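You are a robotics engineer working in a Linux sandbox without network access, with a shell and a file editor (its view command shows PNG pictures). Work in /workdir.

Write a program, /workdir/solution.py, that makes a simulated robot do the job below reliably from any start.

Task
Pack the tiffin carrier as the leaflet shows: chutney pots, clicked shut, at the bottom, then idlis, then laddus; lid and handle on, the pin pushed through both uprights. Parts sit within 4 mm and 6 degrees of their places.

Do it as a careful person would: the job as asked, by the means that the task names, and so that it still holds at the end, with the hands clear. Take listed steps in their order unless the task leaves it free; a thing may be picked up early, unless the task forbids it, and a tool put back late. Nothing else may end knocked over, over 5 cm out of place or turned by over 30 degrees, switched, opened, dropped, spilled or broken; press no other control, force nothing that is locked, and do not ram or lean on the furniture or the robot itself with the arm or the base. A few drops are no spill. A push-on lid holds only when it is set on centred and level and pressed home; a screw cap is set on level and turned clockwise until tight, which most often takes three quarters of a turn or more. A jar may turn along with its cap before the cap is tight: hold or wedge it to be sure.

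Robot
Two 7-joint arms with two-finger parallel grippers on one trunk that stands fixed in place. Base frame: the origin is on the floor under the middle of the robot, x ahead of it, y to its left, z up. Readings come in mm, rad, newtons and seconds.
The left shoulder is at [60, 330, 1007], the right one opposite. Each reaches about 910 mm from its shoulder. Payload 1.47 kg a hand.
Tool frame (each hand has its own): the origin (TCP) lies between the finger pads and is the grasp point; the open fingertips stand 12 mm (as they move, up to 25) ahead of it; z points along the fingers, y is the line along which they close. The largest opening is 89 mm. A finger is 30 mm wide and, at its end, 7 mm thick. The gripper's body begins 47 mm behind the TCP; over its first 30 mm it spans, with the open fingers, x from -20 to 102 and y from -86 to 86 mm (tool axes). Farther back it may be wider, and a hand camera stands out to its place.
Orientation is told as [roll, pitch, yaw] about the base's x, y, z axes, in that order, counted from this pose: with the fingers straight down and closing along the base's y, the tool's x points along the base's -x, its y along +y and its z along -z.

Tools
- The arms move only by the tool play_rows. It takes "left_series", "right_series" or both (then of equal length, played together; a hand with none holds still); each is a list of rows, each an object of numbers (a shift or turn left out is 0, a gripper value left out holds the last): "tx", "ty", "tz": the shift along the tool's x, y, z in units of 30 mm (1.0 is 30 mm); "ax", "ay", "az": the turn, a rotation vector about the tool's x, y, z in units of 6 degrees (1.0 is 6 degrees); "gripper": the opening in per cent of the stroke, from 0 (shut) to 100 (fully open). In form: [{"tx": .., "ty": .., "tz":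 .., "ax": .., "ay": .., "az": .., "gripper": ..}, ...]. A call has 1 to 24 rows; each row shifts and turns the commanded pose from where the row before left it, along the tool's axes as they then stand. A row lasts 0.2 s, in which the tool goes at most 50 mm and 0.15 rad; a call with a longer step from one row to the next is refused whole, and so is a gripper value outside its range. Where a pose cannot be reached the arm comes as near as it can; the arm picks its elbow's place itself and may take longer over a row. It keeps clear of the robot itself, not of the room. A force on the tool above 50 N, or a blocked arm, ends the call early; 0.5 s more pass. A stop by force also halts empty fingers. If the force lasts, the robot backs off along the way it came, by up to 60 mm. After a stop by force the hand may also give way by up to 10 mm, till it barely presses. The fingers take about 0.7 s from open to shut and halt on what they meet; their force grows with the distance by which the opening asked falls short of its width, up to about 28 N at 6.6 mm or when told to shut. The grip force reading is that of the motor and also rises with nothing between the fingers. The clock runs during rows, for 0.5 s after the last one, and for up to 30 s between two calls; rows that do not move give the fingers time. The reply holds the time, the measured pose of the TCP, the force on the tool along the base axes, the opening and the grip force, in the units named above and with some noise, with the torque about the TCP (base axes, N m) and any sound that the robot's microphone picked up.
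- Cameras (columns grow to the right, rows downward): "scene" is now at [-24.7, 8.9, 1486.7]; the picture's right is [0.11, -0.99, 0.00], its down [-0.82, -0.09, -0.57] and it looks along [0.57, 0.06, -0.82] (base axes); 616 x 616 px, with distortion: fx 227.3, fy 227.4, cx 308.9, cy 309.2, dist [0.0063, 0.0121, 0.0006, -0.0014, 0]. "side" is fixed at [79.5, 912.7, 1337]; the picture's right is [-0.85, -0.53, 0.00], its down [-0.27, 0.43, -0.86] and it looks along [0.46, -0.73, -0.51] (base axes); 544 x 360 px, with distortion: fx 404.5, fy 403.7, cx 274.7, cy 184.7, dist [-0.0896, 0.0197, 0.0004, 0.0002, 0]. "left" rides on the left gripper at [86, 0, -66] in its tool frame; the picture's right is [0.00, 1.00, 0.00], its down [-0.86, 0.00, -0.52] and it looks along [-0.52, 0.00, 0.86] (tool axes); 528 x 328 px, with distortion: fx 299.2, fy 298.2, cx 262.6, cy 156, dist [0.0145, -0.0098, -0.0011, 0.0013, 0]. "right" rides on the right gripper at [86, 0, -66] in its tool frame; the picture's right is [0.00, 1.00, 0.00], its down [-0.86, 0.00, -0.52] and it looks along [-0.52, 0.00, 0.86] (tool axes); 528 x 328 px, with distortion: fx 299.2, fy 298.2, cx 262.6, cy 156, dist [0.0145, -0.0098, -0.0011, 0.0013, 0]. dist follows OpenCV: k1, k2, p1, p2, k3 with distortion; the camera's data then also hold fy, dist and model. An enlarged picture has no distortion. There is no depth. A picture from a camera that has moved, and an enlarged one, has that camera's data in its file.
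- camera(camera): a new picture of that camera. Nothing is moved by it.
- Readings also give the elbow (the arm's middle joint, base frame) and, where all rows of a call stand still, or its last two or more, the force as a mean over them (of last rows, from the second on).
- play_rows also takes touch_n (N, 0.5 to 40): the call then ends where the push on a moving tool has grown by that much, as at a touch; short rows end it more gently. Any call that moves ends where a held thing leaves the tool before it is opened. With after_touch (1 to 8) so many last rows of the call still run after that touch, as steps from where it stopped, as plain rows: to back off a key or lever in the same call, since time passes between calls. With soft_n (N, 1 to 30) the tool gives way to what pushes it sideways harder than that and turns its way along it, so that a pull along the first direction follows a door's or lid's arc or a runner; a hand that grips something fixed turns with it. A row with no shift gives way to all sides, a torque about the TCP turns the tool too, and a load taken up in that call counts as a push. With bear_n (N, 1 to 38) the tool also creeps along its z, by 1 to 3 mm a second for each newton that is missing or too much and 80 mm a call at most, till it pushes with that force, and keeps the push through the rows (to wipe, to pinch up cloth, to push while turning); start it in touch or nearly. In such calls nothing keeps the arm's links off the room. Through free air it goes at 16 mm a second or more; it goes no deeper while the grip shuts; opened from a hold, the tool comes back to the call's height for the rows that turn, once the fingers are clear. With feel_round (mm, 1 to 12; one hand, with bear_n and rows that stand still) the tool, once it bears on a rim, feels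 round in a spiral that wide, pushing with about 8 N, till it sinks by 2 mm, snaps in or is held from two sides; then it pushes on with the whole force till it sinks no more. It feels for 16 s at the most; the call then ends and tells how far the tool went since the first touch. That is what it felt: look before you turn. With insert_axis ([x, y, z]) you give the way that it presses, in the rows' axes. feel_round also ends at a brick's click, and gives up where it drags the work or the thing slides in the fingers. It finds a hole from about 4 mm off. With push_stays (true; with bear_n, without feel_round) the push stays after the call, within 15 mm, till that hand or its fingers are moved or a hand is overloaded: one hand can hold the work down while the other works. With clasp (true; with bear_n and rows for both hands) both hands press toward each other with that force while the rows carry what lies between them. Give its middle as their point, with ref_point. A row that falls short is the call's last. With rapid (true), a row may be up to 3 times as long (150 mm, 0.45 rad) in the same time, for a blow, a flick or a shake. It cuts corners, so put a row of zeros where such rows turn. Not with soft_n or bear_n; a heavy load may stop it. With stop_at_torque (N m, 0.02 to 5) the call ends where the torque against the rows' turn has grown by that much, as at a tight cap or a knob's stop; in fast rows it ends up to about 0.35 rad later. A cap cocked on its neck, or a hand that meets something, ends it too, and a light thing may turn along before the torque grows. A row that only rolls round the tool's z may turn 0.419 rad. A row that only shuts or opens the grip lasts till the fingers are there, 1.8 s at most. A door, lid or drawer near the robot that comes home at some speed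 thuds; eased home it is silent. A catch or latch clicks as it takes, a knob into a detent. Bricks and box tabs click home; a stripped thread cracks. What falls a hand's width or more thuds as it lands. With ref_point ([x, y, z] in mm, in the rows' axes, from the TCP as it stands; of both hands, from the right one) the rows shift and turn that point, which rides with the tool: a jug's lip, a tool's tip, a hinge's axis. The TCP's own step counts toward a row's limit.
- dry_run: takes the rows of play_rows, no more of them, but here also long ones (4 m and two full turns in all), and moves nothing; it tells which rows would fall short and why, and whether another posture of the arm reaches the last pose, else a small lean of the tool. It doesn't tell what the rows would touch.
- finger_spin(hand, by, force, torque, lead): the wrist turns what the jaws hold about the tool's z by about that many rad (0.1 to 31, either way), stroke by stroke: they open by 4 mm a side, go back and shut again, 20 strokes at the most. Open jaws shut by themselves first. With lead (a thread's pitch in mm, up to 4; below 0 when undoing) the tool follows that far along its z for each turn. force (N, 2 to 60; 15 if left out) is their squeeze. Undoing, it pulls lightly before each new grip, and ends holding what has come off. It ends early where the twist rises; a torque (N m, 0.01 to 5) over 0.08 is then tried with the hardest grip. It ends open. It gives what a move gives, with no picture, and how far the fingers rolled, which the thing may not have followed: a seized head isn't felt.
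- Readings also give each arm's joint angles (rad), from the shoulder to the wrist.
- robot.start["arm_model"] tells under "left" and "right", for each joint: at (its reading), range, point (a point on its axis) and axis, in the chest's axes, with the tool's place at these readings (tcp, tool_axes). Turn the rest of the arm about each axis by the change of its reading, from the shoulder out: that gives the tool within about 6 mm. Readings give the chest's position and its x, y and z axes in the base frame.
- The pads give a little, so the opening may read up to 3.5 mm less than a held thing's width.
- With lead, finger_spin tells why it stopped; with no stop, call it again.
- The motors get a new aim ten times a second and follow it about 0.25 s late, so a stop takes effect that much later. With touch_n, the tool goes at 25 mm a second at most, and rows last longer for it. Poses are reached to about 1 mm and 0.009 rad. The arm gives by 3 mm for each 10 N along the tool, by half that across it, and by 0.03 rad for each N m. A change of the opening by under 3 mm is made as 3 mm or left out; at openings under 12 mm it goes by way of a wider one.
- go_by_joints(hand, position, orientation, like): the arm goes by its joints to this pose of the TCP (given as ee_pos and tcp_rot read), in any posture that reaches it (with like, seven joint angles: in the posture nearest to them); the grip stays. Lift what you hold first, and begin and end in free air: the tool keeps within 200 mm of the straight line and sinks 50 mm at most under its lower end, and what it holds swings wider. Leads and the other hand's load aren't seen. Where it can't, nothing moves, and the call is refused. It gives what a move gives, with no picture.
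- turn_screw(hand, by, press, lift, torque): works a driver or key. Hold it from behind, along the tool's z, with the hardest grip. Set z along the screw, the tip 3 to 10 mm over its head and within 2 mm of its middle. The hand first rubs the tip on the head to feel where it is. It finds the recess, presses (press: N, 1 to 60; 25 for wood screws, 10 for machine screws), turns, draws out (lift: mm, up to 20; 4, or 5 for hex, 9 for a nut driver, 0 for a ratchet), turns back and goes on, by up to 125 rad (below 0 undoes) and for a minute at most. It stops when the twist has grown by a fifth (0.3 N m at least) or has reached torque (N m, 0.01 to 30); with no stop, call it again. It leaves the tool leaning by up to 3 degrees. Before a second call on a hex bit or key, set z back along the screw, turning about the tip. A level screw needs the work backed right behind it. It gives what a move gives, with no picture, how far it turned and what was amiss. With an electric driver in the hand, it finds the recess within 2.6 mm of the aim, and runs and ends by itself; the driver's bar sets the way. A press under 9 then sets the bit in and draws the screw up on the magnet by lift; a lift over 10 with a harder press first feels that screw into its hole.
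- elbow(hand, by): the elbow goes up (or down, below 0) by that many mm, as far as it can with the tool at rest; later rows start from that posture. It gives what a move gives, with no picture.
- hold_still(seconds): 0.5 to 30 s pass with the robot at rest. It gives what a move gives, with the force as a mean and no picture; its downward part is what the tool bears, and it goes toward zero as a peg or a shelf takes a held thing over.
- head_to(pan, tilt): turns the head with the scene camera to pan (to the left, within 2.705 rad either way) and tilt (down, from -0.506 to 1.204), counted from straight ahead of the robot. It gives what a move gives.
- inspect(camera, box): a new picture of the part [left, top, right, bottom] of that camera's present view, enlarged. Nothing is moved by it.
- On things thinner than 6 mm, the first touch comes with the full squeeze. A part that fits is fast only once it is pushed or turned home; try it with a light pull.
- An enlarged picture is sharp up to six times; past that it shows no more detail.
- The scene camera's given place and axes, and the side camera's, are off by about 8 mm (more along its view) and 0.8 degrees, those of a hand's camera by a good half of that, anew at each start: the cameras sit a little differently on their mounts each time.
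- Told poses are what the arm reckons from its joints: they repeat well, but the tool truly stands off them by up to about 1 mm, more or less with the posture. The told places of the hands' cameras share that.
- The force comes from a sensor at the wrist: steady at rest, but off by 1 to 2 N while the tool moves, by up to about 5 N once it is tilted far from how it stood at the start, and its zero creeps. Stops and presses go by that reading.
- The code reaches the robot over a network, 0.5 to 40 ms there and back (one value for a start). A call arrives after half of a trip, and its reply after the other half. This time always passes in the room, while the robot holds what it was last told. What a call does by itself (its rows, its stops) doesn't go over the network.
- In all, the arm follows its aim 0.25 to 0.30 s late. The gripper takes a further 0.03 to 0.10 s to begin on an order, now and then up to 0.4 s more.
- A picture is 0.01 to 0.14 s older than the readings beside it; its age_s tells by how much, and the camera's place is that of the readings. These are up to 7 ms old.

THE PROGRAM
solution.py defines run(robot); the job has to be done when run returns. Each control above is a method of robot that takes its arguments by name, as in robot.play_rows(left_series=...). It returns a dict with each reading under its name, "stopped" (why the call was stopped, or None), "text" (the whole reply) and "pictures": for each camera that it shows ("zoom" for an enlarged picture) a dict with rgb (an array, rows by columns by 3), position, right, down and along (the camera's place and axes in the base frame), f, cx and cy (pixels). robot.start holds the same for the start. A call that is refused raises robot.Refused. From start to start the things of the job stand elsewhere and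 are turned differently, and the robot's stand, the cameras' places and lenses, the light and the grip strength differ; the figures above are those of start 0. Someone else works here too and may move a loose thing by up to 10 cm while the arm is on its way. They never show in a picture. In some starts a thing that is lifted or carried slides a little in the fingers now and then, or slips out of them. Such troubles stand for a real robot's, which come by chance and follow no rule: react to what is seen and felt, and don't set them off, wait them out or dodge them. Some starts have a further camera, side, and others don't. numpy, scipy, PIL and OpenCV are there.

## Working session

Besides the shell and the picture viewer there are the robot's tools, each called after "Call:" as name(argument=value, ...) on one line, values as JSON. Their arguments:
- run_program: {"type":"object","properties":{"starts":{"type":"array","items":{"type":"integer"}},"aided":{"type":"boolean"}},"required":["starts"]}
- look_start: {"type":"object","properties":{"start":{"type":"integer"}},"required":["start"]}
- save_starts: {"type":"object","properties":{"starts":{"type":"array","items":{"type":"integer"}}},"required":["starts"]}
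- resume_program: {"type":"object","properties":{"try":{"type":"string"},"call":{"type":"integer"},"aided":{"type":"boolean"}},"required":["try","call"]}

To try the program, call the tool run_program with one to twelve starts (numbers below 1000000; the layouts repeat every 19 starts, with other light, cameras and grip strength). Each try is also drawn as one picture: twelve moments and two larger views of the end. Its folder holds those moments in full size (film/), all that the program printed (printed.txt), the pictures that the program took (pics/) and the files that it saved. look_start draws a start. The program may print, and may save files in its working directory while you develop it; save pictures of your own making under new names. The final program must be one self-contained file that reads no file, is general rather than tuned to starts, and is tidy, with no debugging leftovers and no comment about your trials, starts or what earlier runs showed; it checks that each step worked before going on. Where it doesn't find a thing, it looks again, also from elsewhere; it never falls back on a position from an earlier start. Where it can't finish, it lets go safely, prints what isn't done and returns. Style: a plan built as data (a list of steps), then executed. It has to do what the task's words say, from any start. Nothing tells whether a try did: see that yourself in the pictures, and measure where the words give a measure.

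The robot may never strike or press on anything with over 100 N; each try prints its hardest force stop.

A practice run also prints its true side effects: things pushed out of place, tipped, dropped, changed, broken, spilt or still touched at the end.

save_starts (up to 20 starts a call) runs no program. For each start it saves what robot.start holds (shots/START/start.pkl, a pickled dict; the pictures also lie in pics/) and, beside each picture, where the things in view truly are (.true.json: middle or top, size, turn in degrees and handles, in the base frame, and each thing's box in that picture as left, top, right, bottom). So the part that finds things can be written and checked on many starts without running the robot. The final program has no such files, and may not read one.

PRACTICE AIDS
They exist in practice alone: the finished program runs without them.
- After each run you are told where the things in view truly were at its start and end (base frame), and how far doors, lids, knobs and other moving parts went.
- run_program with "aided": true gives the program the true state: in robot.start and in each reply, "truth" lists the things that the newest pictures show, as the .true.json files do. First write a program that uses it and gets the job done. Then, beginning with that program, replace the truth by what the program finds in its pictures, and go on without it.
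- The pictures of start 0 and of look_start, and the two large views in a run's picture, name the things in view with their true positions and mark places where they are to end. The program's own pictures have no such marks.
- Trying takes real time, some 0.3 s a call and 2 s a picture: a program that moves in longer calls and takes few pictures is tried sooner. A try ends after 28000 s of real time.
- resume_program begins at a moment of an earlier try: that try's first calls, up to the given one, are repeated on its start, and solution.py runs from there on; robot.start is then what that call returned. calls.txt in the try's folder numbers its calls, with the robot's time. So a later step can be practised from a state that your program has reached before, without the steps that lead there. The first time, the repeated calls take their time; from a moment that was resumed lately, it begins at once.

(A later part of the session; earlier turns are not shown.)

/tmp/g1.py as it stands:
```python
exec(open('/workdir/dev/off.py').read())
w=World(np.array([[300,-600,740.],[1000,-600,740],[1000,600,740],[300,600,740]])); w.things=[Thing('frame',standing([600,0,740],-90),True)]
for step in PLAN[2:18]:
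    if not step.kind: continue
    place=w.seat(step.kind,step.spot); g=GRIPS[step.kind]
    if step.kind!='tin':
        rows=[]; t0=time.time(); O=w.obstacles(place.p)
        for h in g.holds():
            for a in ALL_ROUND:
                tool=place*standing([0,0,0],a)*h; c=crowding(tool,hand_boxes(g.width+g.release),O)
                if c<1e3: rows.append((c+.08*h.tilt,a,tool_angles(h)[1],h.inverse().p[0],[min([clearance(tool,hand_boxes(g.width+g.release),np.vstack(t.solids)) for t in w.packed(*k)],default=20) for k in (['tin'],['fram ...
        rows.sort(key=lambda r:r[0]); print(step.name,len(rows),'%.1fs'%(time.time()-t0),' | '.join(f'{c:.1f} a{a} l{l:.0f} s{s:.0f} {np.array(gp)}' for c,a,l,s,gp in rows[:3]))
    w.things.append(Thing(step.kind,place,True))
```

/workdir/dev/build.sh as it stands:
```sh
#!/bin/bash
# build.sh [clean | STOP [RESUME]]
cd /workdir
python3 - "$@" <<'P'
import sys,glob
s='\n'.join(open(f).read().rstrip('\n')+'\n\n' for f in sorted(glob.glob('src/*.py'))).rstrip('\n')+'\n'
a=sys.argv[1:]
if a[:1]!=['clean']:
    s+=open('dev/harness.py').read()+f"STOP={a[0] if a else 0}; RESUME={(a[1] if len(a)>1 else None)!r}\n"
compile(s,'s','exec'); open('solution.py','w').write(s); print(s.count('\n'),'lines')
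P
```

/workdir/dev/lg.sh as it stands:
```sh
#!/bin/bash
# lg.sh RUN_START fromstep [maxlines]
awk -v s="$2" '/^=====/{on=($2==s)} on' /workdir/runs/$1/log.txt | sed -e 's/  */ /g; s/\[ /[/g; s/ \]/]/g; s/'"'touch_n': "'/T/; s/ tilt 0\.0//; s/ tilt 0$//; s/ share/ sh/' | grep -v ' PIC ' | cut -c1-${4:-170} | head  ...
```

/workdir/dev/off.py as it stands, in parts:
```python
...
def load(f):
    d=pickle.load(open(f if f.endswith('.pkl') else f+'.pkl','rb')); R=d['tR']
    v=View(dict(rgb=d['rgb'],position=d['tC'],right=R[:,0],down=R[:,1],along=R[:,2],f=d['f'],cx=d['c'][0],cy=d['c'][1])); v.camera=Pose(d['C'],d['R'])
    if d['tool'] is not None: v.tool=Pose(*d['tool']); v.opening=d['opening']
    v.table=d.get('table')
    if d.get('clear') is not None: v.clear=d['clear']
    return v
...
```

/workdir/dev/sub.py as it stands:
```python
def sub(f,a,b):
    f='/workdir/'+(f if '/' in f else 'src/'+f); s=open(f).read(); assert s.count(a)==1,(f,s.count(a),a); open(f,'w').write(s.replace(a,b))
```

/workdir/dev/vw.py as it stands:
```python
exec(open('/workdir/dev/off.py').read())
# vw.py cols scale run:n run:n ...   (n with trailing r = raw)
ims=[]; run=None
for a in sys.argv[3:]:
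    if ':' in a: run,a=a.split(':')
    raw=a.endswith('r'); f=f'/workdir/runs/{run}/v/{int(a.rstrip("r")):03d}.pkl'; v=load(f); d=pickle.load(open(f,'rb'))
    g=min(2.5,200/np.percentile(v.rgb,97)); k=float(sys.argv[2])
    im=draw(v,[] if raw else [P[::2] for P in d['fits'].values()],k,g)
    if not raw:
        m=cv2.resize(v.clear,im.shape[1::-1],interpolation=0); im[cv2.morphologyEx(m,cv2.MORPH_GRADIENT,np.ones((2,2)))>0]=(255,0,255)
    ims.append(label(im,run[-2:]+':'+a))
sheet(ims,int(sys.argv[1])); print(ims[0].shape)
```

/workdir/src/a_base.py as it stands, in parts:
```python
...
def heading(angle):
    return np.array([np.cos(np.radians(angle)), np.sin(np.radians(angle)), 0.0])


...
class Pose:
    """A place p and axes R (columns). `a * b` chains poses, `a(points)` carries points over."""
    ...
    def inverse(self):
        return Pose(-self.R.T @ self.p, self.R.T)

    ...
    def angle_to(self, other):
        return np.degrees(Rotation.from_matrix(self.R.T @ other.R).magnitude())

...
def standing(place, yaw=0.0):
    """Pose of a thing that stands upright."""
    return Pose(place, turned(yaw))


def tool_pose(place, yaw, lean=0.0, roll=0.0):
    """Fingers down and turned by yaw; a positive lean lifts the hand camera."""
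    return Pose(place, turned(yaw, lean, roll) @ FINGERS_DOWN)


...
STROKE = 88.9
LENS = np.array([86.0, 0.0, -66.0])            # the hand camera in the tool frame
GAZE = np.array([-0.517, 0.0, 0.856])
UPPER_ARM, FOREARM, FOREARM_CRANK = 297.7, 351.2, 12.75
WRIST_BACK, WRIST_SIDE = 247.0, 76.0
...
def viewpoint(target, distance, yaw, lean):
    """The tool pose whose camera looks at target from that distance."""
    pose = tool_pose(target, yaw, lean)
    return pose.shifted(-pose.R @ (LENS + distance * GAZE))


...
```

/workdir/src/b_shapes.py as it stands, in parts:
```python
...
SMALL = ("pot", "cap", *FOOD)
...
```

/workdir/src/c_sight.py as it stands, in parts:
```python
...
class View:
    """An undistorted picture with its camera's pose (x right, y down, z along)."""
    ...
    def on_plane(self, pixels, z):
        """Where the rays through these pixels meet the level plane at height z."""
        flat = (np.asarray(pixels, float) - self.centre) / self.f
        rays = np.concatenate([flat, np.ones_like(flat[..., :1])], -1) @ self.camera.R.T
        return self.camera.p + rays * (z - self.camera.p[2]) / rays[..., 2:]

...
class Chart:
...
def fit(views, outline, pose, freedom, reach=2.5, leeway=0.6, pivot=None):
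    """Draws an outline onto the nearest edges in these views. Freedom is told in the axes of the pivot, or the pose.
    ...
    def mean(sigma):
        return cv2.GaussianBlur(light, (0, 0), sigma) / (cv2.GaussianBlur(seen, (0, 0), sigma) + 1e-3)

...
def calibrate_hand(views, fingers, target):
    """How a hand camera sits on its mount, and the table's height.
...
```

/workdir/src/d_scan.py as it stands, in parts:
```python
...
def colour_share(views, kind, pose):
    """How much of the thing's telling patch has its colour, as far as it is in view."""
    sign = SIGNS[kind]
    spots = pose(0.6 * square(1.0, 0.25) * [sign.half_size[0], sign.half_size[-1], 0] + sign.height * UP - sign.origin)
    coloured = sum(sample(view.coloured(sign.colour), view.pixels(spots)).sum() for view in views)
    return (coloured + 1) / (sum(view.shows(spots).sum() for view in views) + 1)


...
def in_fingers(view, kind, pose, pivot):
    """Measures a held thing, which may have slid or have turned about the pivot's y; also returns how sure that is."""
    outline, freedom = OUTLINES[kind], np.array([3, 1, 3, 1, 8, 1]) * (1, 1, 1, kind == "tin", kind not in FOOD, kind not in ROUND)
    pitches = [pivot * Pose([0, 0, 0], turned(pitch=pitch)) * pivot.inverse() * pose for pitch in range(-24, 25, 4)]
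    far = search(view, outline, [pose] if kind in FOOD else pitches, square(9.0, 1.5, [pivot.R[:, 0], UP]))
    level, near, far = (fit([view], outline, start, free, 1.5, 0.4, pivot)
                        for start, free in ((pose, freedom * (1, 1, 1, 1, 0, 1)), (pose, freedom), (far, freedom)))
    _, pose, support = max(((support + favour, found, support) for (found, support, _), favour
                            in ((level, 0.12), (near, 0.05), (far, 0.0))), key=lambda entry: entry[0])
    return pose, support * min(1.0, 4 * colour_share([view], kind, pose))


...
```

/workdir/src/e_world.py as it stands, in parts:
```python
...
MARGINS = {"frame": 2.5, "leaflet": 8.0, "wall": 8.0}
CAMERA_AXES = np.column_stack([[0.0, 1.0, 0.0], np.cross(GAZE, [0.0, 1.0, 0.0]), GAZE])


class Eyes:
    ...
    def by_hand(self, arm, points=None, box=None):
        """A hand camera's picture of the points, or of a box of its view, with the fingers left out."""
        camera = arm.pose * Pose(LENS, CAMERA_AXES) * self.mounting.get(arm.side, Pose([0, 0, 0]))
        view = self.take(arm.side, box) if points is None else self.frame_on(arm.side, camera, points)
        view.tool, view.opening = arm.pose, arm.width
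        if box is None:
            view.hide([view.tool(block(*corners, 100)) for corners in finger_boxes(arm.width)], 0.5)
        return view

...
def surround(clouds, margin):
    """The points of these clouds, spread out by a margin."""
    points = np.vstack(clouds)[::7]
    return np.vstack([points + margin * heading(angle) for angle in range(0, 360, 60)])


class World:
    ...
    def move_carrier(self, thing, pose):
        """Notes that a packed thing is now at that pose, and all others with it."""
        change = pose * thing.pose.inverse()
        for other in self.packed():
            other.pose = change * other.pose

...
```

```bash
cd /workdir; grep -h -B1 'held' runs/029_start30/log.txt | grep -v '^--' | cut -c1-150 | sed -e 's/  */ /g' | head -30; grep CHECK runs/029_start30/log.txt; python3 dev/vw.py 3 1 029_start19:80 83 84 029_start30:137 138 135
```

```text
67 PIC left
 held tin moved [-0.3 0.7 -0.5] turn [ 0.1 0. -0.3] sure 0.65 ERR tin [ 0.3 0.9 -1.5] 1 tilt 0 WAS tin [ 0.9 1.3 -1. ] 1 tilt 0
80 PIC left
 held pot moved [-1.4 -1.3 1. ] turn [0. 0. 0.] sure 0.67 ERR pot [ 0.1 0.5 -0.1] -2 tilt 0 WAS pot [-1.3 -0.8 -1.1] -2 tilt 0
83 PIC left
 held pot moved [-0.7 -0.1 1.3] turn [-0. -0. -0.] sure 0.72 ERR pot [1.3 2. 0.6] -2 tilt 0 WAS pot [ 0.6 1.9 -0.7] -2 tilt 0
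98 PIC left
 held pot moved [-0.1 -0.6 0.9] turn [-0. 1.1 0. ] sure 0.53 ERR pot [ 1. -0.4 -0.6] -11 tilt 0 WAS pot [ 0.4 -0.6 -1.5] -11 tilt 0
101 PIC left
 held pot moved [-0.3 -0. -0.2] turn [-0. 0. 0.] sure 0.54 ERR pot [ 1.5 -1.4 0.7] -11 tilt 1 WAS pot [ 1.3 -1.1 0.9] -11 tilt 1
115 PIC left
 held pot moved [ 0.9 -0.9 0.6] turn [-0. 0. -0.] sure 0.63 ERR pot [-0.2 1.8 -0.4] -75 tilt 0 WAS pot [ 1. 2.1 -1. ] -75 tilt 0
118 PIC left
 held pot moved [ 0.5 -0.1 -0.2] turn [ 0. 0. -0.] sure 0.57 ERR pot [-1.3 1. -0.4] -75 tilt 0 WAS pot [-1. 1.5 -0.2] -75 tilt 0
134 PIC right
 held cap moved [-0.8 -0.3 0.7] turn [ 0. -0. 0.] sure 0.88 WAS 
137 PIC right
 held cap moved [-0.1 -0.1 0.2] turn [ 0. -0. -0.] sure 0.90 WAS 
154 PIC right
 held cap moved [-1.3 -0.4 1.4] turn [0. 0. 0.] sure 0.90 WAS 
171 PIC right
 held cap moved [-1.3 -0.2 1.4] turn [-0. 0. -0.] sure 0.91 WAS 
189 PIC right
 held cap moved [-1.1 -0.1 1.6] turn [0. 0. 0.] sure 0.89 WAS 
206 PIC right
 held cap moved [-1. -0.2 1.4] turn [-0. -0. -0.] sure 0.91 WAS 
  CHECK put tin 1 in the frame seen [0.9 1.1 0. ] TRUE [1. 1. 0.] yaw -0.0 tilt 0
  CHECK pack pot 1 seen [-1.1 -0.2  0. ] TRUE [ 0.4 -1.   0. ] yaw -29.0 tilt 0
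  CHECK pack pot 2 seen [2.3 0.1 0. ] TRUE [ 0.8 -1.4  0. ] yaw -34.0 tilt 0
  CHECK pack pot 3 seen [1.6 0.3 0. ] TRUE [0.3 2.2 0. ] yaw 60.0 tilt 0
(328, 528, 3)
```

View /tmp/a.png

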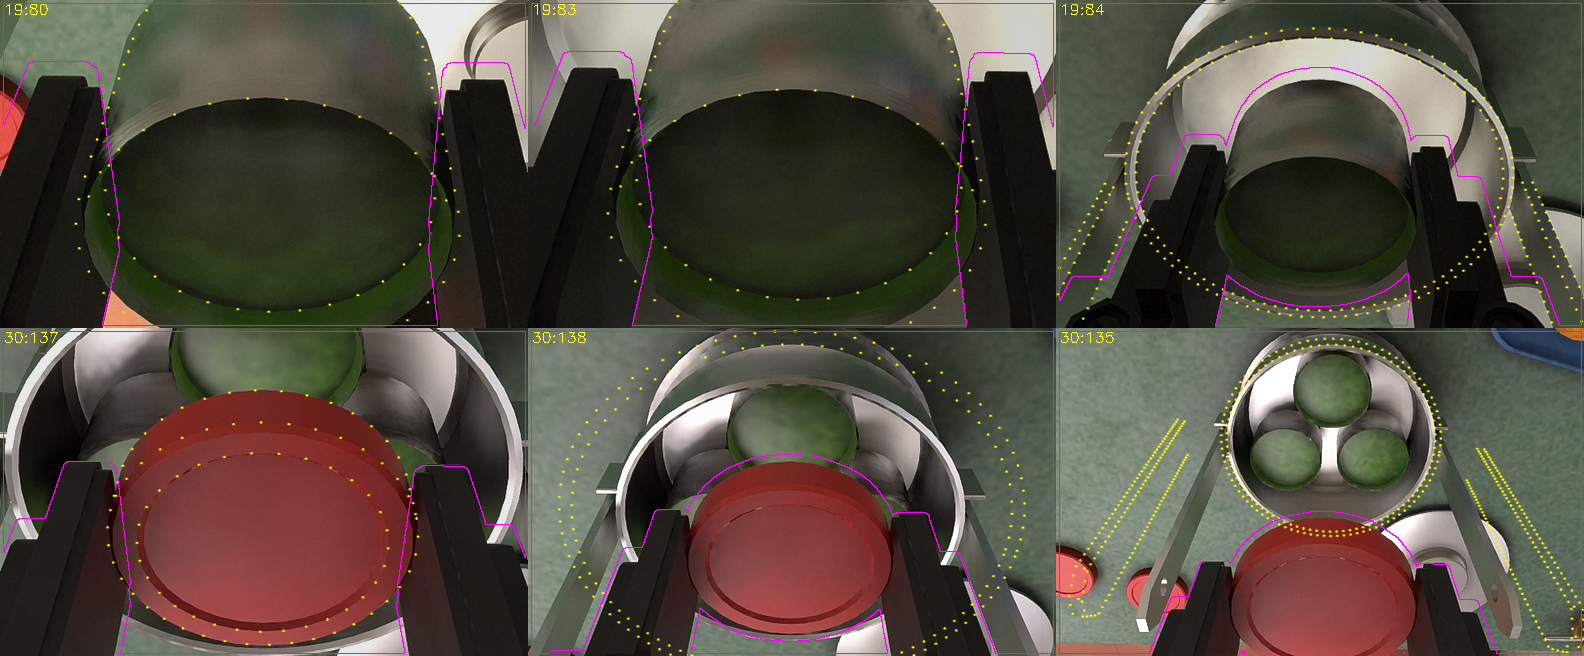

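```bash
cd /workdir; cat > /tmp/e2.py <<'EOF'
exec(open('/workdir/dev/sub.py').read())
sub('e_world.py','''    points = np.vstack(clouds)[::7]
    return np.vstack([points + margin * heading(angle) for angle in range(0, 360, 60)])''','''    return np.vstack([cloud + margin * heading(angle) for cloud in clouds for angle in range(0, 360, 60)])''')
sub('e_world.py','''        change = pose * thing.pose.inverse()
''','''        change = standing(pose.p, pose.yaw) * standing(thing.pose.p, thing.pose.yaw).inverse()
''')
sub('a_base.py','''        return Pose(-self.R.T @ self.p, self.R.T)''','''        back = np.linalg.inv(self.R)
        return Pose(-back @ self.p, back)''')
sub('d_scan.py','''    level, near, far = (fit([view], outline, start, free, 1.5, 0.4, pivot)
                        for start, free in ((pose, freedom * (1, 1, 1, 1, 0, 1)), (pose, freedom), (far, freedom)))
    _, pose, support = max(((support + favour, found, support) for (found, support, _), favour
                            in ((level, 0.12), (near, 0.05), (far, 0.0))), key=lambda entry: entry[0])
    return pose, support * min(1.0, 4 * colour_share([view], kind, pose))''','''    unmoved, near, far = (fit([view], outline, start, free, 1.5, 0.4, pivot) for start, free in (
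        (pose, freedom * (1, 1, 0, 1, kind not in SMALL, 1)), (pose, freedom), (far, freedom)))
    moved = far if far[1] > near[1] + 0.05 else near
    slight = abs((moved[0] * pose.inverse())(pivot.p)[2] - pivot.p[2]) < 2.0 and moved[0].angle_to(pose) < 3.0
    pose, support, _ = unmoved if slight or moved[1] < unmoved[1] + 0.06 else moved
    return pose, support * min(1.0, 4 * colour_share([view], kind, pose))''')
EOF
python3 /tmp/e2.py && dev/build.sh 0
```

```text
2016 lines
```

Call:
run_program(starts=[19,30], aided=true)

```text
start 19: the program ran to its end; ended at 339 s after 155 calls; force stops 0; side effects: none; picture: runs/030_start19/film.png
truly, at the start (base frame, mm): tiffin carrier frame middle [632.0, 66.0, 830.0], turned -94.0 degrees; tiffin tin middle [727.0, 236.0, 764.0], turned -114.0 degrees; tiffin tin middle [700.0, 453.0, 764.0], turned -94.0 degrees; tiffin tin middle [532.0, 516.0, 764.0], turned 103.0 degrees; green chutney pot middle [510.0, 304.0, 755.0], turned 73.0 degrees; small idli middle [739.0, -88.0, 755.0], turned -74.0 degrees; boondi laddu middle [670.0, -113.0, 761.0], turned -74.0 degrees; green chutney pot middle [536.0, 184.0, 755.0], turned 71.0 degrees; small idli middle [760.0, -162.0, 755.0], turned -74.0 degrees; boondi laddu middle [690.0, -182.0, 761.0], turned -74.0 degrees; green chutney pot middle [498.0, 88.0, 755.0], turned -150.0 degrees; small idli middle [782.0, -236.0, 755.0], turned -74.0 degrees; boondi laddu middle [710.0, -251.0, 761.0], turned -74.0 degrees; tiffin lid middle [482.0, -44.0, 749.0], turned 0.0 degrees; tiffin handle middle [455.0, -383.0, 769.0], turned -8.0 degrees; tiffin locking pin middle [496.0, -232.0, 756.0], turned -169.0 degrees
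truly, at the end (base frame, mm): tiffin carrier frame middle [594.0, 42.0, 830.0], turned -90.0 degrees; tiffin tin middle [595.0, 41.0, 768.0], turned -90.0 degrees; tiffin tin middle [700.0, 453.0, 764.0], turned -94.0 degrees; tiffin tin middle [532.0, 516.0, 764.0], turned 103.0 degrees; green chutney pot middle [582.0, 18.0, 763.0], turned 135.0 degrees; small idli middle [739.0, -88.0, 755.0], turned -74.0 degrees; boondi laddu middle [670.0, -113.0, 761.0], turned -74.0 degrees; green chutney pot middle [582.0, 65.0, 763.0], turned 41.0 degrees; small idli middle [760.0, -162.0, 755.0], turned -74.0 degrees; boondi laddu middle [690.0, -182.0, 761.0], turned -74.0 degrees; green chutney pot middle [624.0, 42.0, 763.0], turned -89.0 degrees; small idli middle [782.0, -236.0, 755.0], turned -74.0 degrees; boondi laddu middle [710.0, -251.0, 761.0], turned -74.0 degrees; tiffin lid middle [482.0, -44.0, 749.0], turned 0.0 degrees; tiffin handle middle [455.0, -383.0, 769.0], turned -8.0 degrees; tiffin locking pin middle [496.0, -232.0, 756.0], turned -169.0 degrees
click on cap 2: no hand can bring the cap to its place
click on cap 2: no hand can bring the cap to its place
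click on cap 2: no hand can bring the cap to its place
click on cap 2: no hand can bring the cap to its place
click on cap 2: no hand can bring the cap to its place
Not done: click on cap 2; click on cap 3; stand the carrier within reach of the tray; put tin 2 in the frame; pack idli 1; pack idli 2; pack idli 3; put tin 3 in the frame; pack laddu 1; pack laddu 2; pack laddu 3; put the lid on; put the handle on; push the pin through; clear the hands

start 30: the program ran to its end; ended at 382 s after 184 calls; force stops 0; side effects: none; picture: runs/030_start30/film.png
truly, at the start (base frame, mm): tiffin carrier frame middle [739.0, 13.0, 830.0], turned 96.0 degrees; tiffin tin middle [698.0, 204.0, 764.0], turned -87.0 degrees; tiffin tin middle [716.0, 405.0, 764.0], turned -168.0 degrees; tiffin tin middle [524.0, 457.0, 764.0], turned -148.0 degrees; green chutney pot middle [569.0, 96.0, 755.0], turned 11.0 degrees; small idli middle [743.0, -163.0, 755.0], turned -105.0 degrees; boondi laddu middle [671.0, -150.0, 761.0], turned -105.0 degrees; green chutney pot middle [528.0, 170.0, 755.0], turned -105.0 degrees; small idli middle [724.0, -238.0, 755.0], turned -105.0 degrees; boondi laddu middle [653.0, -219.0, 761.0], turned -105.0 degrees; green chutney pot middle [500.0, 32.0, 755.0], turned -178.0 degrees; small idli middle [704.0, -312.0, 755.0], turned -105.0 degrees; boondi laddu middle [635.0, -289.0, 761.0], turned -105.0 degrees; tiffin lid middle [465.0, -98.0, 749.0], turned -14.0 degrees; tiffin handle middle [521.0, -308.0, 769.0], turned -56.0 degrees; tiffin locking pin middle [402.0, -286.0, 756.0], turned 179.0 degrees
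truly, at the end (base frame, mm): tiffin carrier frame middle [596.0, -4.0, 830.0], turned 90.0 degrees; tiffin tin middle [597.0, -3.0, 768.0], turned -90.0 degrees; tiffin tin middle [716.0, 405.0, 764.0], turned -168.0 degrees; tiffin tin middle [524.0, 457.0, 764.0], turned -148.0 degrees; green chutney pot middle [626.0, -5.0, 763.0], turned 100.0 degrees; small idli middle [743.0, -163.0, 755.0], turned -105.0 degrees; boondi laddu middle [671.0, -150.0, 761.0], turned -105.0 degrees; green chutney pot middle [584.0, -28.0, 763.0], turned -29.0 degrees; small idli middle [724.0, -238.0, 755.0], turned -105.0 degrees; boondi laddu middle [653.0, -219.0, 761.0], turned -105.0 degrees; green chutney pot middle [582.0, 22.0, 763.0], turned 152.0 degrees; small idli middle [704.0, -312.0, 755.0], turned -105.0 degrees; boondi laddu middle [635.0, -289.0, 761.0], turned -105.0 degrees; tiffin lid middle [465.0, -98.0, 749.0], turned -14.0 degrees; tiffin handle middle [521.0, -308.0, 769.0], turned -56.0 degrees; tiffin locking pin middle [402.0, -286.0, 756.0], turned 179.0 degrees
click on cap 3: no hand can bring the cap to its place
click on cap 3: no hand can bring the cap to its place
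click on cap 3: no hand can bring the cap to its place
click on cap 3: no hand can bring the cap to its place
click on cap 3: no hand can bring the cap to its place
Not done: click on cap 3; stand the carrier within reach of the tray; put tin 2 in the frame; pack idli 1; pack idli 2; pack idli 3; put tin 3 in the frame; pack laddu 1; pack laddu 2; pack laddu 3; put the lid on; put the handle on; push the pin through; clear the hands
```

```bash
cd /workdir; grep -h CHECK runs/030_*/log.txt; dev/lg.sh 030_start19 4 26; dev/lg.sh 030_start19 6 45; dev/lg.sh 030_start30 7 45
```

```text
  CHECK put tin 1 in the frame seen [0.1 0.3 0. ] TRUE [1. 0. 0.] yaw -1.0 tilt 0
  CHECK pack pot 1 seen [0.5 0.  0. ] TRUE [ 1.4 -1.   0. ] yaw -1.0 tilt 0
  CHECK pack pot 2 seen [-1.4  0.2  0. ] TRUE [-3.2 -0.2  0. ] yaw -49.0 tilt 0
  CHECK pack pot 3 seen [-2.1 -0.6  0. ] TRUE [-2.3  0.7  0. ] yaw 45.0 tilt 0
  CHECK click on cap 1 seen [-0.8  1.1  0. ] TRUE [  0.4  -0.  -25. ] yaw 1.0 tilt 0
  CHECK put tin 1 in the frame seen [ 0.9 -0.   0. ] TRUE [0. 0. 0.] yaw -0.0 tilt 0
  CHECK pack pot 1 seen [ 0.5 -0.5  0. ] TRUE [ 0.4 -0.   0. ] yaw 12.0 tilt 0
  CHECK pack pot 2 seen [0.6 0.4 0. ] TRUE [ 0.4 -0.   0. ] yaw 62.0 tilt 0
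  CHECK pack pot 3 seen [-0.9  0.2  0. ] TRUE [-1.8 -0.1  0. ] yaw 61.0 tilt 0
  CHECK click on cap 1 seen [-2.  -1.6  0. ] TRUE [ -0.6  -2.  -25. ] yaw 10.0 tilt 0
  CHECK click on cap 2 seen [ 0.4 -0.1  0. ] TRUE [ -0.1  -0.9 -25. ] yaw 62.0 tilt 0
===== 4 pack pot 2 call 82 t 146.0 cpu 25
 plan pot [535. 183.4 738.8] ('left', array([150., -8., 0.]), array([119., -8., 0.]), np.float64(6.8)) 2.2 s
83 play l 18 t 152.6 [540.5 180.2 830.9] [150.1 -8.3 -0.2] F [0.3 -0.2 0.1] w 60.0 0.1 
 fit pot [535.3 184.7 738.8] yaw 0.0 d [0.3 0.3 0.] sup 0.81 sh 1.00 ERR pot [-0.7 0.7 -1.2] -71
85 play l 10 {T4.0} t 156.0 [540. 181.9 775.9] [150. -8.3 -0.1] F [0. -0.1 0.1] w 60.0 0.1 
 short 0.2
86 play l 2 t 157.3 [540. 182. 775.9] [150. -8.3 -0.1] F [0.1 0.1 0.1] w 43.6 27.7 
87 play l 5 t 158.9 [539.3 181.4 831.1] [150.1 -8.3 -0.2] F [0.2 0. -0.5] w 43.6 28.0 
88 play l 13 t 162.2 [579.7 62. 968.7] [119. -8.2 -0.2] F [0.2 0. -0.7] w 43.6 27.9 
 held pot moved [1.2 -0.2 0.] turn [0. 0. 0.] sure 0.65 ERR pot [-0.3 1.9 -1.4] -71 tilt 0 WAS pot [0.2 0.8 -1.4] -71
 fit rim [594.7 41.6 742.8] yaw 89.0 d [0.3 0. 0.] sup 0.45 sh 0.66 ERR tin [1.7 0.6 -1.2] 0
 fit upright [592.9 43. 738.8] yaw -90.4 d [-1. 0.4 0.] sup 0.82 sh 0.40 ERR frame [-0.1 1. -1.2] -0
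91 play l 6 t 164.3 [582.6 61.8 839.1] [119.6 -8.1 -0.3] F [0. 0.1 -0.4] w 43.6 27.3 
 held pot moved [0. 0. 0.] turn [-0. -0. 0.] sure 0.65 ERR pot [-0.4 2.7 -1.] -71 tilt 0 WAS pot [-0.3 2.7 -1.] -71
 fit rim [593.8 42.1 742.8] yaw 89.6 d [0.1 -0. 0.] sup 0.63 sh 0.71 ERR tin [0.8 1.1 -1.2] 1
 fit upright [592. 43. 738.8] yaw -89.6 d [-0. -0.5 0.] sup 0.64 sh 0.18 ERR frame [-1. 1. -1.2] 0
94 play l 1 t 165.4 [582.8 60.5 834.5] [119.6 -8.1 -0.3] F [0.1 0.1 -0.4] w 43.6 27.4 
95 play l 17 {T4.0} t 169.4 [582.3 61.5 784.3] [119.6 -8.1 -0.3] F [0.2 0.1 0.4] w 43.6 27.4 ['stopped in row 16 ']
 short 0.4
96 play l 2 t 170.5 [582.3 61.5 784.3] [119.6 -8.1 -0.3] F [0. 0.1 0.1] w 48.4 0.0 
97 play l 5 t 172.1 [582.9 61.9 840.3] [119.5 -8.5 -0.2] F [0. 0. 0.] w 48.4 0.1 
 fit rim [593.9 42.5 742.8] yaw 89.6 d [0.1 -0.1 0.] sup 0.65 sh 0.87 ERR tin [0.9 1.5 -1.2] 1
 fit upright [592.2 43.3 738.8] yaw -89.7 d [0.1 -0.6 0.] sup 0.66 sh 0.18 ERR frame [-0.8 1.3 -1.2] 0
 fit pot [579.8 67. 746.8] yaw -30.4 d [-0.1 0.1 0.] sup 0.74 sh 0.95 ERR pot [-0.2 2. -1.2] -71
 CHECK pack pot 2 seen [-1.4 0.2 0.] TRUE [-3.2 -0.2 0.] yaw -49.0
===== 6 click on cap 1 call 116 t 199.1 cpu 31
 plan cap [773.5 67.6 738.8] ('left', array([165., 12., 0.]), array([0.9, 12. , -0.]), np.float64(16.9)) 2.0 s
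117 play l 24 t 206.7 [772. 66.6 819.3] [164.8 11.9 0.1] F [-0.1 0. 0.4] w 64.0 0.0 
 fit cap [770.6 68.3 738.8] yaw 0.0 d [-0.2 0.2 0.] sup 0.98 sh 1.00 
119 play l 10 {T4.0} t 210.0 [769.2 68.2 763.6] [164.8 11.9 0.1] F [0. 0. -0.1] w 64.0 0.1 
 short -0.7
120 play l 2 t 211.4 [769.3 68.4 766.2] [164.8 12.2 0.] F [0.8 0.5 2.3] w 49.6 27.9 
121 play l 5 t 212.9 [769.5 68.1 819.4] [164.8 12.1 0.] F [-0.1 0.1 -0.4] w 49.6 27.5 
122 play l 24 t 218.3 [651.5 48.3 959.1] [38.6 12.4 0.] F [0. 0.1 -0.2] w 49.6 28.3 
123 play l 6 t 220.1 [620.7 40.1 959.7] [0.7 12.1 0.1] F [0. 0.2 -0.2] w 49.6 27.7 
 held cap moved [-0.4 -1.3 0.] turn [-0. -0. -0.] sure 0.86 WAS 
 fit rim [593.5 40.1 742.8] yaw 90.9 d [0.2 -0.1 0.] sup 0.72 sh 0.94 ERR tin [0.5 -0.9 -1.2] 2
 fit upright [593.7 40.8 738.8] yaw -90.0 d [1. -0.4 0.] sup 0.49 sh 1.00 ERR frame [0.7 -1.2 -1.2] 0
126 play l 5 t 222.0 [625. 41.4 854.] [-0.2 12.4 0.3] F [0.1 -0.3 -0.1] w 49.6 27.7 
 held cap moved [0.2 -0.2 0.] turn [-0. 0. -0.] sure 0.90 WAS 
 fit rim [593.8 39.5 742.8] yaw 90.0 d [-0.2 -0. 0.] sup 0.82 sh 0.71 ERR tin [0.8 -1.5 -1.2] 1
 fit upright [593.8 40.3 738.8] yaw -89.9 d [-0.2 0. 0.] sup 0.46 sh 0.31 ERR frame [0.8 -1.7 -1.2] 0
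 fit pot [624.7 39.9 746.8] yaw 60.2 d [-0.2 -0.2 0.] sup 0.72 sh 0.56 ERR pot [0.7 -1.1 -1.2] -29
130 play l 1 t 223.3 [622.9 41.2 849.3] [-0.3 11.9 -0.1] F [-0.2 0.2 -0.1] w 49.6 28.0 
131 play l 14 {T4.0} t 226.7 [625.7 41.6 799.8] [-0.3 12. -0.1] F [0. -0.4 0.6] w 49.6 27.5 ['stopped in row 12 ']
 short 0.6
132 play l 6 {'bear_n': 14.0} t 228.5 [625.8 41.2 799.4] [-0.2 11.5 -0.2] F [-1. 1.4 15.] w 49.6 27.4 
133 play l 6 {'bear_n': 19.0} t 230.4 [626.2 40.9 798.6] [0. 11.5 0.] F [-1.8 2.6 19.1] w 49.6 27.3 ['heard: snap']
134 play l 6 {'bear_n': 1.0} t 232.1 [625.9 41.3 798.8] [-0.1 12.3 0.2] F [-0.1 -0.4 1.1] w 49.2 27.3 
135 play l 2 t 233.3 [625.5 41.7 798.] [-0.1 12.3 0.2] F [-0.1 -0.2 0.2] w 53.2 0.0 
136 play l 5 t 234.8 [625.4 42.1 853.7] [-0.1 12.3 0.1] F [0.1 -0.1 -0.2] w 53.2 0.1 
 fit rim [596. 40. 742.8] yaw 90.1 d [-0.3 -0. 0.] sup 0.89 sh 0.91 ERR tin [1. -1. -1.2] 0
 fit upright [595. 40.7 738.8] yaw -90.0 d [-1.1 -0.1 0.] sup 0.55 sh 0.31 ERR frame [1. -1.3 -1.2] -0
 fit cap [624.8 41.1 771.8] yaw -164.9 d [-0. 0.1 0.] sup 0.94 sh 1.00 ERR pot [0.8 -0.9 23.8] -76
 CHECK click on cap 1 seen [-0.8 1.1 0.] TRUE [0.4 -0. -25.] yaw 1.0
===== 7 click on cap 2 call 144 t 252.8 cpu 35
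 plan cap [433.2 129.5 739.1] ('left', array([120., -12., 0.]), array([120.4, -12. , -0.]), np.float64(9.5)) 1.9 s
145 play r 20 t 259.6 [380.5 -340.5 1199.5] [120.2 0. -0.2] F [0. -0.1 -0.8] w 60.1 0.0 
146 play l 24 t 265.1 [435.4 124.6 831.8] [120. -12.1 0.] F [-0.6 -0.4 0.2] w 63.2 0.1 
147 play l 1 t 265.9 [436.7 123.4 819.7] [120. -12.1 0.] F [-0.6 -0.5 -0.1] w 63.2 0.0 
 fit cap [433.5 131.5 739.1] yaw 0.0 d [-0.3 0.3 0.] sup 0.99 sh 1.00 
149 play l 10 {T4.0} t 269.3 [436.4 125.4 765.] [120. -12. 0.] F [-0.6 -0.2 0.3] w 63.2 0.0 
 short 0.4
150 play l 2 t 270.7 [436.7 125.7 765.4] [119.9 -12. 0.] F [-1.1 0.1 3.] w 50.0 26.4 
151 play l 5 t 272.2 [436.8 125.5 820.3] [119.9 -12. 0.] F [-0.7 0. 0.2] w 50.0 26.3 
152 play l 13 t 275.4 [586.3 16.4 957.5] [120. -12. 0.] F [-0.6 -0.2 0.2] w 50.0 26.9 
 held cap moved [0.3 -0.8 0.] turn [0. 0. 0.] sure 0.69 WAS 
 fit rim [598. -2.6 743.1] yaw -89.8 d [-0.7 1. 0.] sup 0.93 sh 0.59 ERR tin [1. 1.4 -0.9] 0
 fit upright [597.4 -2.6 739.1] yaw -88.7 d [-0.7 -0.4 0.] sup 0.79 sh 0.29 ERR frame [1.4 1.4 -0.9] 1
155 play l 5 t 277.4 [583.9 16.1 852.2] [121. -12.3 0.2] F [-0.5 -0.2 0.4] w 50.0 26.4 
 held cap moved [-0.5 -0.4 0.] turn [0. 0. -0.] sure 0.52 WAS 
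 fit rim [598. -2.8 743.1] yaw -88.9 d [-0. -0.2 0.] sup 0.84 sh 0.64 ERR tin [1. 1.2 -0.9] 1
 fit upright [597.3 -2.8 739.1] yaw -88.9 d [-0.1 -0. 0.] sup 0.60 sh 0.05 ERR frame [1.3 1.2 -0.9] 1
 fit pot [582.7 22.8 747.1] yaw -28.7 d [-0.2 0.1 0.] sup 0.76 sh 0.86 ERR pot [-0.3 1.8 -0.9] -2
159 play l 1 t 278.8 [586.4 14.1 848.8] [121.1 -11.8 0.] F [-0.7 -0.6 -0.2] w 50.0 26.5 
160 play l 14 {T4.0} t 282.4 [585.4 16.4 799.2] [121. -11.8 0.] F [-0.5 -0.5 0.7] w 50.0 26.8 ['stopped in row 13 ']
 short 0.8
161 play l 6 {'bear_n': 14.0} t 284.2 [585.9 16.4 798.8] [121.1 -11.4 -0.2] F [-2.7 0. 14.6] w 50.0 26.6 
162 play l 6 {'bear_n': 19.0} t 285.9 [586.2 16.4 797.8] [121.5 -11.5 -0.1] F [-4. 0.5 18.8] w 50.0 26.7 ['heard: snap']
163 play l 6 {'bear_n': 1.0} t 287.7 [584.8 17.4 797.8] [121.5 -12. 0.] F [-0.5 -0.4 1.2] w 50.0 26.4 
164 play l 2 t 288.9 [584.8 17.3 797.8] [121.5 -12. 0.1] F [-0.7 -0.4 0.5] w 54.8 0.0 
165 play l 5 t 290.5 [585.3 17.1 853.2] [121.5 -12. 0.] F [-0.5 -0.4 0.] w 54.8 0.1 
 fit rim [598.3 -1.7 743.1] yaw -88.9 d [0.3 -0.4 0.] sup 0.78 sh 0.79 ERR tin [1.3 1.3 -0.9] 1
 fit upright [597.8 -1.2 739.1] yaw -87.8 d [0.2 0.4 0.] sup 0.43 sh 0.06 ERR frame [1.8 2.8 -0.9] 2
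 fit cap [582.8 24. 772.1] yaw 1.5 d [0.3 -0.1 0.] sup 0.94 sh 0.91 ERR pot [0.8 2. 24.1] 30
 CHECK click on cap 2 seen [0.4 -0.1 0.] TRUE [-0.1 -0.9 -25.] yaw 62.0
```

```bash
cd /workdir; cat > /tmp/t1.py <<'EOF'
exec(open('/workdir/dev/off.py').read())
np.set_printoptions(precision=2,suppress=True,linewidth=200)
for run in ['030_start19','030_start30','029_start19','027_start21','027_start49']:
    rows=[]
    for f in sorted(glob.glob(f'/workdir/runs/{run}/v/*.pkl')):
        d=pickle.load(open(f,'rb'))
        if d['tool'] is None: continue
        m=Pose(*d['tool']).inverse()*Pose(d['tC'],d['tR'])
        rows.append([*m.p,*Rotation.from_matrix(m.R@CAMERA_AXES.T).as_rotvec(degrees=True)])
    rows=np.array(rows); print(run,len(rows),rows.mean(0),rows.std(0))
print(rows[:20])
for n in (0,1,2,3):
    s=pickle.load(open(f'/workdir/shots/{n}/start.pkl','rb'))
    for side in ('left','right'):
        p=s['pictures'][side]; r=np.degrees(s[side+'_tcp_rot']); T=tool_pose(s[side+'_ee_pos'],r[2],r[1],r[0]); m=T.inverse()*View(p).told
        print(n,side,m.p,Rotation.from_matrix(m.R@CAMERA_AXES.T).as_rotvec(degrees=True),p['position'],p['along'])
EOF
python3 /tmp/t1.py; python3 /tmp/g1.py
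```

```text
030_start19 51 [ 86.33   0.21 -65.53  -0.01  -0.02   0.06] [0.5  0.53 0.27 0.04 0.04 0.05]
030_start30 59 [ 86.22  -0.15 -65.52  -0.01   0.03   0.01] [0.72 0.6  0.33 0.06 0.05 0.04]
029_start19 49 [ 86.13   0.36 -65.6   -0.04  -0.02   0.05] [0.47 0.43 0.28 0.05 0.05 0.04]
027_start21 37 [ 86.38  -0.23 -65.55  -0.01  -0.02  -0.01] [0.61 0.55 0.22 0.06 0.06 0.03]
027_start49 56 [ 86.18  -0.01 -65.43   0.01  -0.05  -0.08] [0.66 0.69 0.36 0.05 0.04 0.03]
[[ 87.38   0.6  -65.69  -0.01  -0.08  -0.11]
 [ 87.38   0.6  -65.79  -0.    -0.08  -0.12]
 [ 87.04   0.46 -65.15   0.04  -0.01  -0.1 ]
 [ 85.44   0.64 -66.06   0.02  -0.08  -0.  ]
 [ 85.8    0.3  -65.3   -0.06  -0.02  -0.04]
 [ 86.    -1.05 -65.53   0.05  -0.01  -0.07]
 [ 86.36  -0.73 -65.6    0.11   0.02  -0.06]
 [ 85.77   0.4  -64.99  -0.06  -0.08  -0.06]
 [ 85.86   0.35 -64.99  -0.06  -0.09  -0.07]
 [ 85.28   0.18 -65.61   0.03   0.02  -0.09]
 [ 86.04  -0.87 -65.18  -0.    -0.09  -0.01]
 [ 86.76  -0.82 -64.75   0.01  -0.16  -0.04]
 [ 87.04   0.52 -64.8    0.03  -0.04  -0.08]
 [ 87.32   0.69 -65.34   0.     0.07  -0.08]
 [ 84.98   0.11 -65.67   0.06  -0.08  -0.1 ]
 [ 85.32   0.34 -65.51   0.08  -0.01  -0.05]
 [ 85.48   0.59 -65.93   0.09  -0.08  -0.05]
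 [ 86.98   0.78 -65.46  -0.07  -0.11  -0.09]
 [ 86.87   0.61 -65.3   -0.06  -0.05  -0.07]
 [ 86.45   0.66 -65.6   -0.06  -0.08  -0.14]]
0 left [ 87.1    0.13 -65.9 ] [ 0.04 -0.   -0.02] [ 315.9  226.5 1131.7] [ 0.52 -0.   -0.86]
0 right [ 85.97   0.49 -65.51] [ 0.05  0.06 -0.02] [ 289.5 -575.6 1238.1] [ 0.52  0.   -0.86]
1 left [ 86.11  -0.9  -65.46] [ 0.12 -0.   -0.05] [ 301.4  252.2 1140.5] [ 0.52  0.   -0.85]
1 right [ 87.27   0.   -65.17] [ 0.01  0.03 -0.09] [ 292.6 -734.5 1128.4] [ 0.52  0.   -0.86]
2 left [ 86.87  -0.57 -65.87] [ 0.07  0.06 -0.04] [ 288.7  269.3 1163.2] [ 0.52 -0.   -0.86]
2 right [ 86.43   0.47 -65.33] [ 0.02 -0.01 -0.01] [ 373.4  -51.6 1067.1] [ 0.52 -0.   -0.86]
3 left [ 85.8  -0.2 -65.6] [0.03 0.   0.01] [ 362.   291.9 1069.2] [ 0.52 -0.   -0.86]
3 right [ 87.2  -0.5 -65.3] [ 0.09 -0.05 -0.01] [ 403.7  -92.7 1075.7] [ 0.52 -0.   -0.86]
pack pot 1 10 2.2s 1.6 a180 l0 s3 [ 3.2  8.5 20. ] | 1.6 a0 l0 s-3 [ 3.2  8.5 20. ] | 2.2 a0 l-4 s-1 [ 3.1  7.3 20. ]
pack pot 2 2 2.1s 6.2 a0 l-12 s2 [2.7 4.1 1.2] | 6.2 a180 l12 s-2 [2.7 4.1 1.2]
pack pot 3 2 2.2s 8.3 a0 l-12 s2 [2.7 4.1 1.2] | 8.3 a180 l12 s-2 [2.7 4.1 1.2]
click on cap 1 10 1.9s 4.8 a180 l0 s3 [1.8 8.5 3.5] | 4.8 a0 l0 s-3 [1.8 8.5 3.5] | 5.3 a0 l-4 s-3 [1.9 7.  3.4]
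click on cap 2 3 1.8s 9.8 a0 l-12 s-2 [ 1.9  6.2 -0. ] | 9.8 a180 l12 s2 [ 1.9  6.2 -0. ] | 11.6 a0 l-8 s-2 [1.6 3.1 0.1]
click on cap 3 3 1.8s 13.3 a0 l-12 s-2 [ 1.9  6.2 -0. ] | 13.3 a180 l12 s2 [ 1.9  6.2 -0. ] | 14.8 a0 l-8 s-2 [1.6 3.1 0.1]
pack idli 1 6 2.3s 3.4 a0 l-4 s-2 [ 1.2  7.5 16.9] | 3.4 a180 l4 s2 [ 1.2  7.5 16.9] | 3.4 a180 l0 s2 [ 0.6  8.5 17.6]
pack idli 2 5 2.2s 5.2 a0 l-12 s0 [2.3 7.1 1.4] | 5.3 a180 l12 s-0 [2.3 6.5 1.4] | 5.9 a0 l-8 s-1 [1.7 4.9 1.5]
pack idli 3 5 2.2s 7.0 a0 l-12 s0 [2.3 7.1 1.4] | 7.2 a180 l12 s-0 [2.3 6.5 1.4] | 7.7 a0 l-8 s-1 [1.7 4.9 1.5]
pack laddu 1 54 3.5s 1.5 a0 l0 s4 [ 3.9  8.5 20. ] | 1.5 a180 l0 s-4 [ 3.9  8.5 20. ] | 1.5 a180 l0 s4 [ 6.6  6.  20. ]
pack laddu 2 25 2.0s 3.1 a15 l-12 s-0 [6.5 8.3 3. ] | 3.3 a0 l-12 s8 [3.7 8.3 4.1] | 3.3 a0 l-8 s6 [3.5 6.3 4.6]
pack laddu 3 8 1.1s 4.0 a0 l-8 s6 [3.5 6.3 4.6] | 4.1 a0 l-12 s8 [3.7 8.3 4.1] | 4.3 a180 l12 s-8 [3.7 7.1 4.1]
```

```bash
cd /workdir; cat > /tmp/e3.py <<'EOF'
exec(open('/workdir/dev/sub.py').read())
sub('a_base.py','''LENS = np.array([86.0, 0.0, -66.0])            # the hand camera in the tool frame
GAZE = np.array([-0.517, 0.0, 0.856])
''','''GAZE = np.array([-0.517, 0.0, 0.856]) / np.hypot(0.517, 0.856)
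LENS = Pose([86.25, 0.0, -65.5], np.column_stack([[0, 1, 0], np.cross(GAZE, [0, 1, 0]), GAZE]))   # in the tool frame
''')
sub('a_base.py','(LENS + distance * GAZE)','LENS([0, 0, distance])')
sub('e_world.py','''CAMERA_AXES = np.column_stack([[0.0, 1.0, 0.0], np.cross(GAZE, [0.0, 1.0, 0.0]), GAZE])
''','')
sub('e_world.py','arm.pose * Pose(LENS, CAMERA_AXES) *','arm.pose * LENS *')
sub('e_world.py','''        view.tool, view.opening = arm.pose, arm.width
''','''        view.tool, view.opening = view.told * LENS.inverse(), arm.width
''')
EOF
python3 /tmp/e3.py; cat > /tmp/t2.py <<'EOF'
exec(open('/workdir/dev/off.py').read())
np.set_printoptions(precision=2,suppress=True,linewidth=200)
_fo=finger_outline
for run in ['030_start19','030_start30','027_start21','027_start49']:
    V=[load(f) for f in sorted(glob.glob(f'/workdir/runs/{run}/v/*.pkl'))[:17]]; V=[v for v in V if v.tool is not None]
    for k in (0,7):
        vs=V[k:k+7]; fingers=vs.pop(1); out=[]
        tgt=np.mean([v.on_plane(v.centre,740.) for v in vs],0)
        for extra in (0,0.7):
            finger_outline=lambda o:_fo(o+extra)
            for v in vs+[fingers]: v.camera=v.told; v.tool=v.told*LENS.inverse()
            m,h=calibrate_hand(vs,fingers,tgt); out.append(f'{h:.2f} {m.p} {np.degrees(Rotation.from_matrix(m.R).as_rotvec())}')
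        print(run,k,fingers.opening,*out,sep=' | ')
EOF
time python3 /tmp/t2.py
```

```text
030_start19 | 0 | 60.0 | 739.13 [ 5.86 -1.44 -9.61] [ 0.21  0.52 -0.33] | 739.13 [  5.96  -1.77 -11.22] [ 0.17  0.51 -0.31]
030_start19 | 7 | 60.0 | 738.78 [-4.07  1.5   0.08] [ 0.16  0.06 -0.05] | 738.78 [-4.15  1.24 -1.45] [ 0.12  0.07 -0.07]
030_start30 | 0 | 60.1 | 739.21 [-1.47 -2.77  1.72] [-0.11  0.24  0.04] | 739.21 [-1.51 -3.15  0.19] [-0.16  0.25  0.02]
030_start30 | 7 | 60.1 | 738.90 [ 0.5  -4.16 -8.53] [-0.05 -0.12 -0.56] | 738.90 [  0.5   -4.52 -10.14] [-0.1  -0.12 -0.55]
027_start21 | 0 | 60.0 | 739.22 [ 0.53  3.84 -0.89] [ 0.28 -0.6  -0.07] | 739.23 [ 0.51  3.7  -2.35] [ 0.25 -0.59 -0.12]
027_start21 | 7 | 60.0 | 739.90 [ 0.41  2.75 -3.18] [-0.26 -0.02  0.02] | 739.91 [ 0.44  2.51 -4.76] [-0.3  -0.02  0.05]
027_start49 | 0 | 60.0 | 739.05 [ 1.06 -2.32 -7.09] [0.38 0.22 0.1 ] | 739.06 [ 1.1  -2.65 -8.72] [0.34 0.21 0.13]
027_start49 | 7 | 60.0 | 738.34 [ 3.61 -3.82  3.51] [-0.05 -0.01  0.55] | 738.34 [ 3.68 -4.21  2.04] [-0.11 -0.02  0.57]
real	0m23.160s
user	0m24.903s
sys	0m0.595s
```

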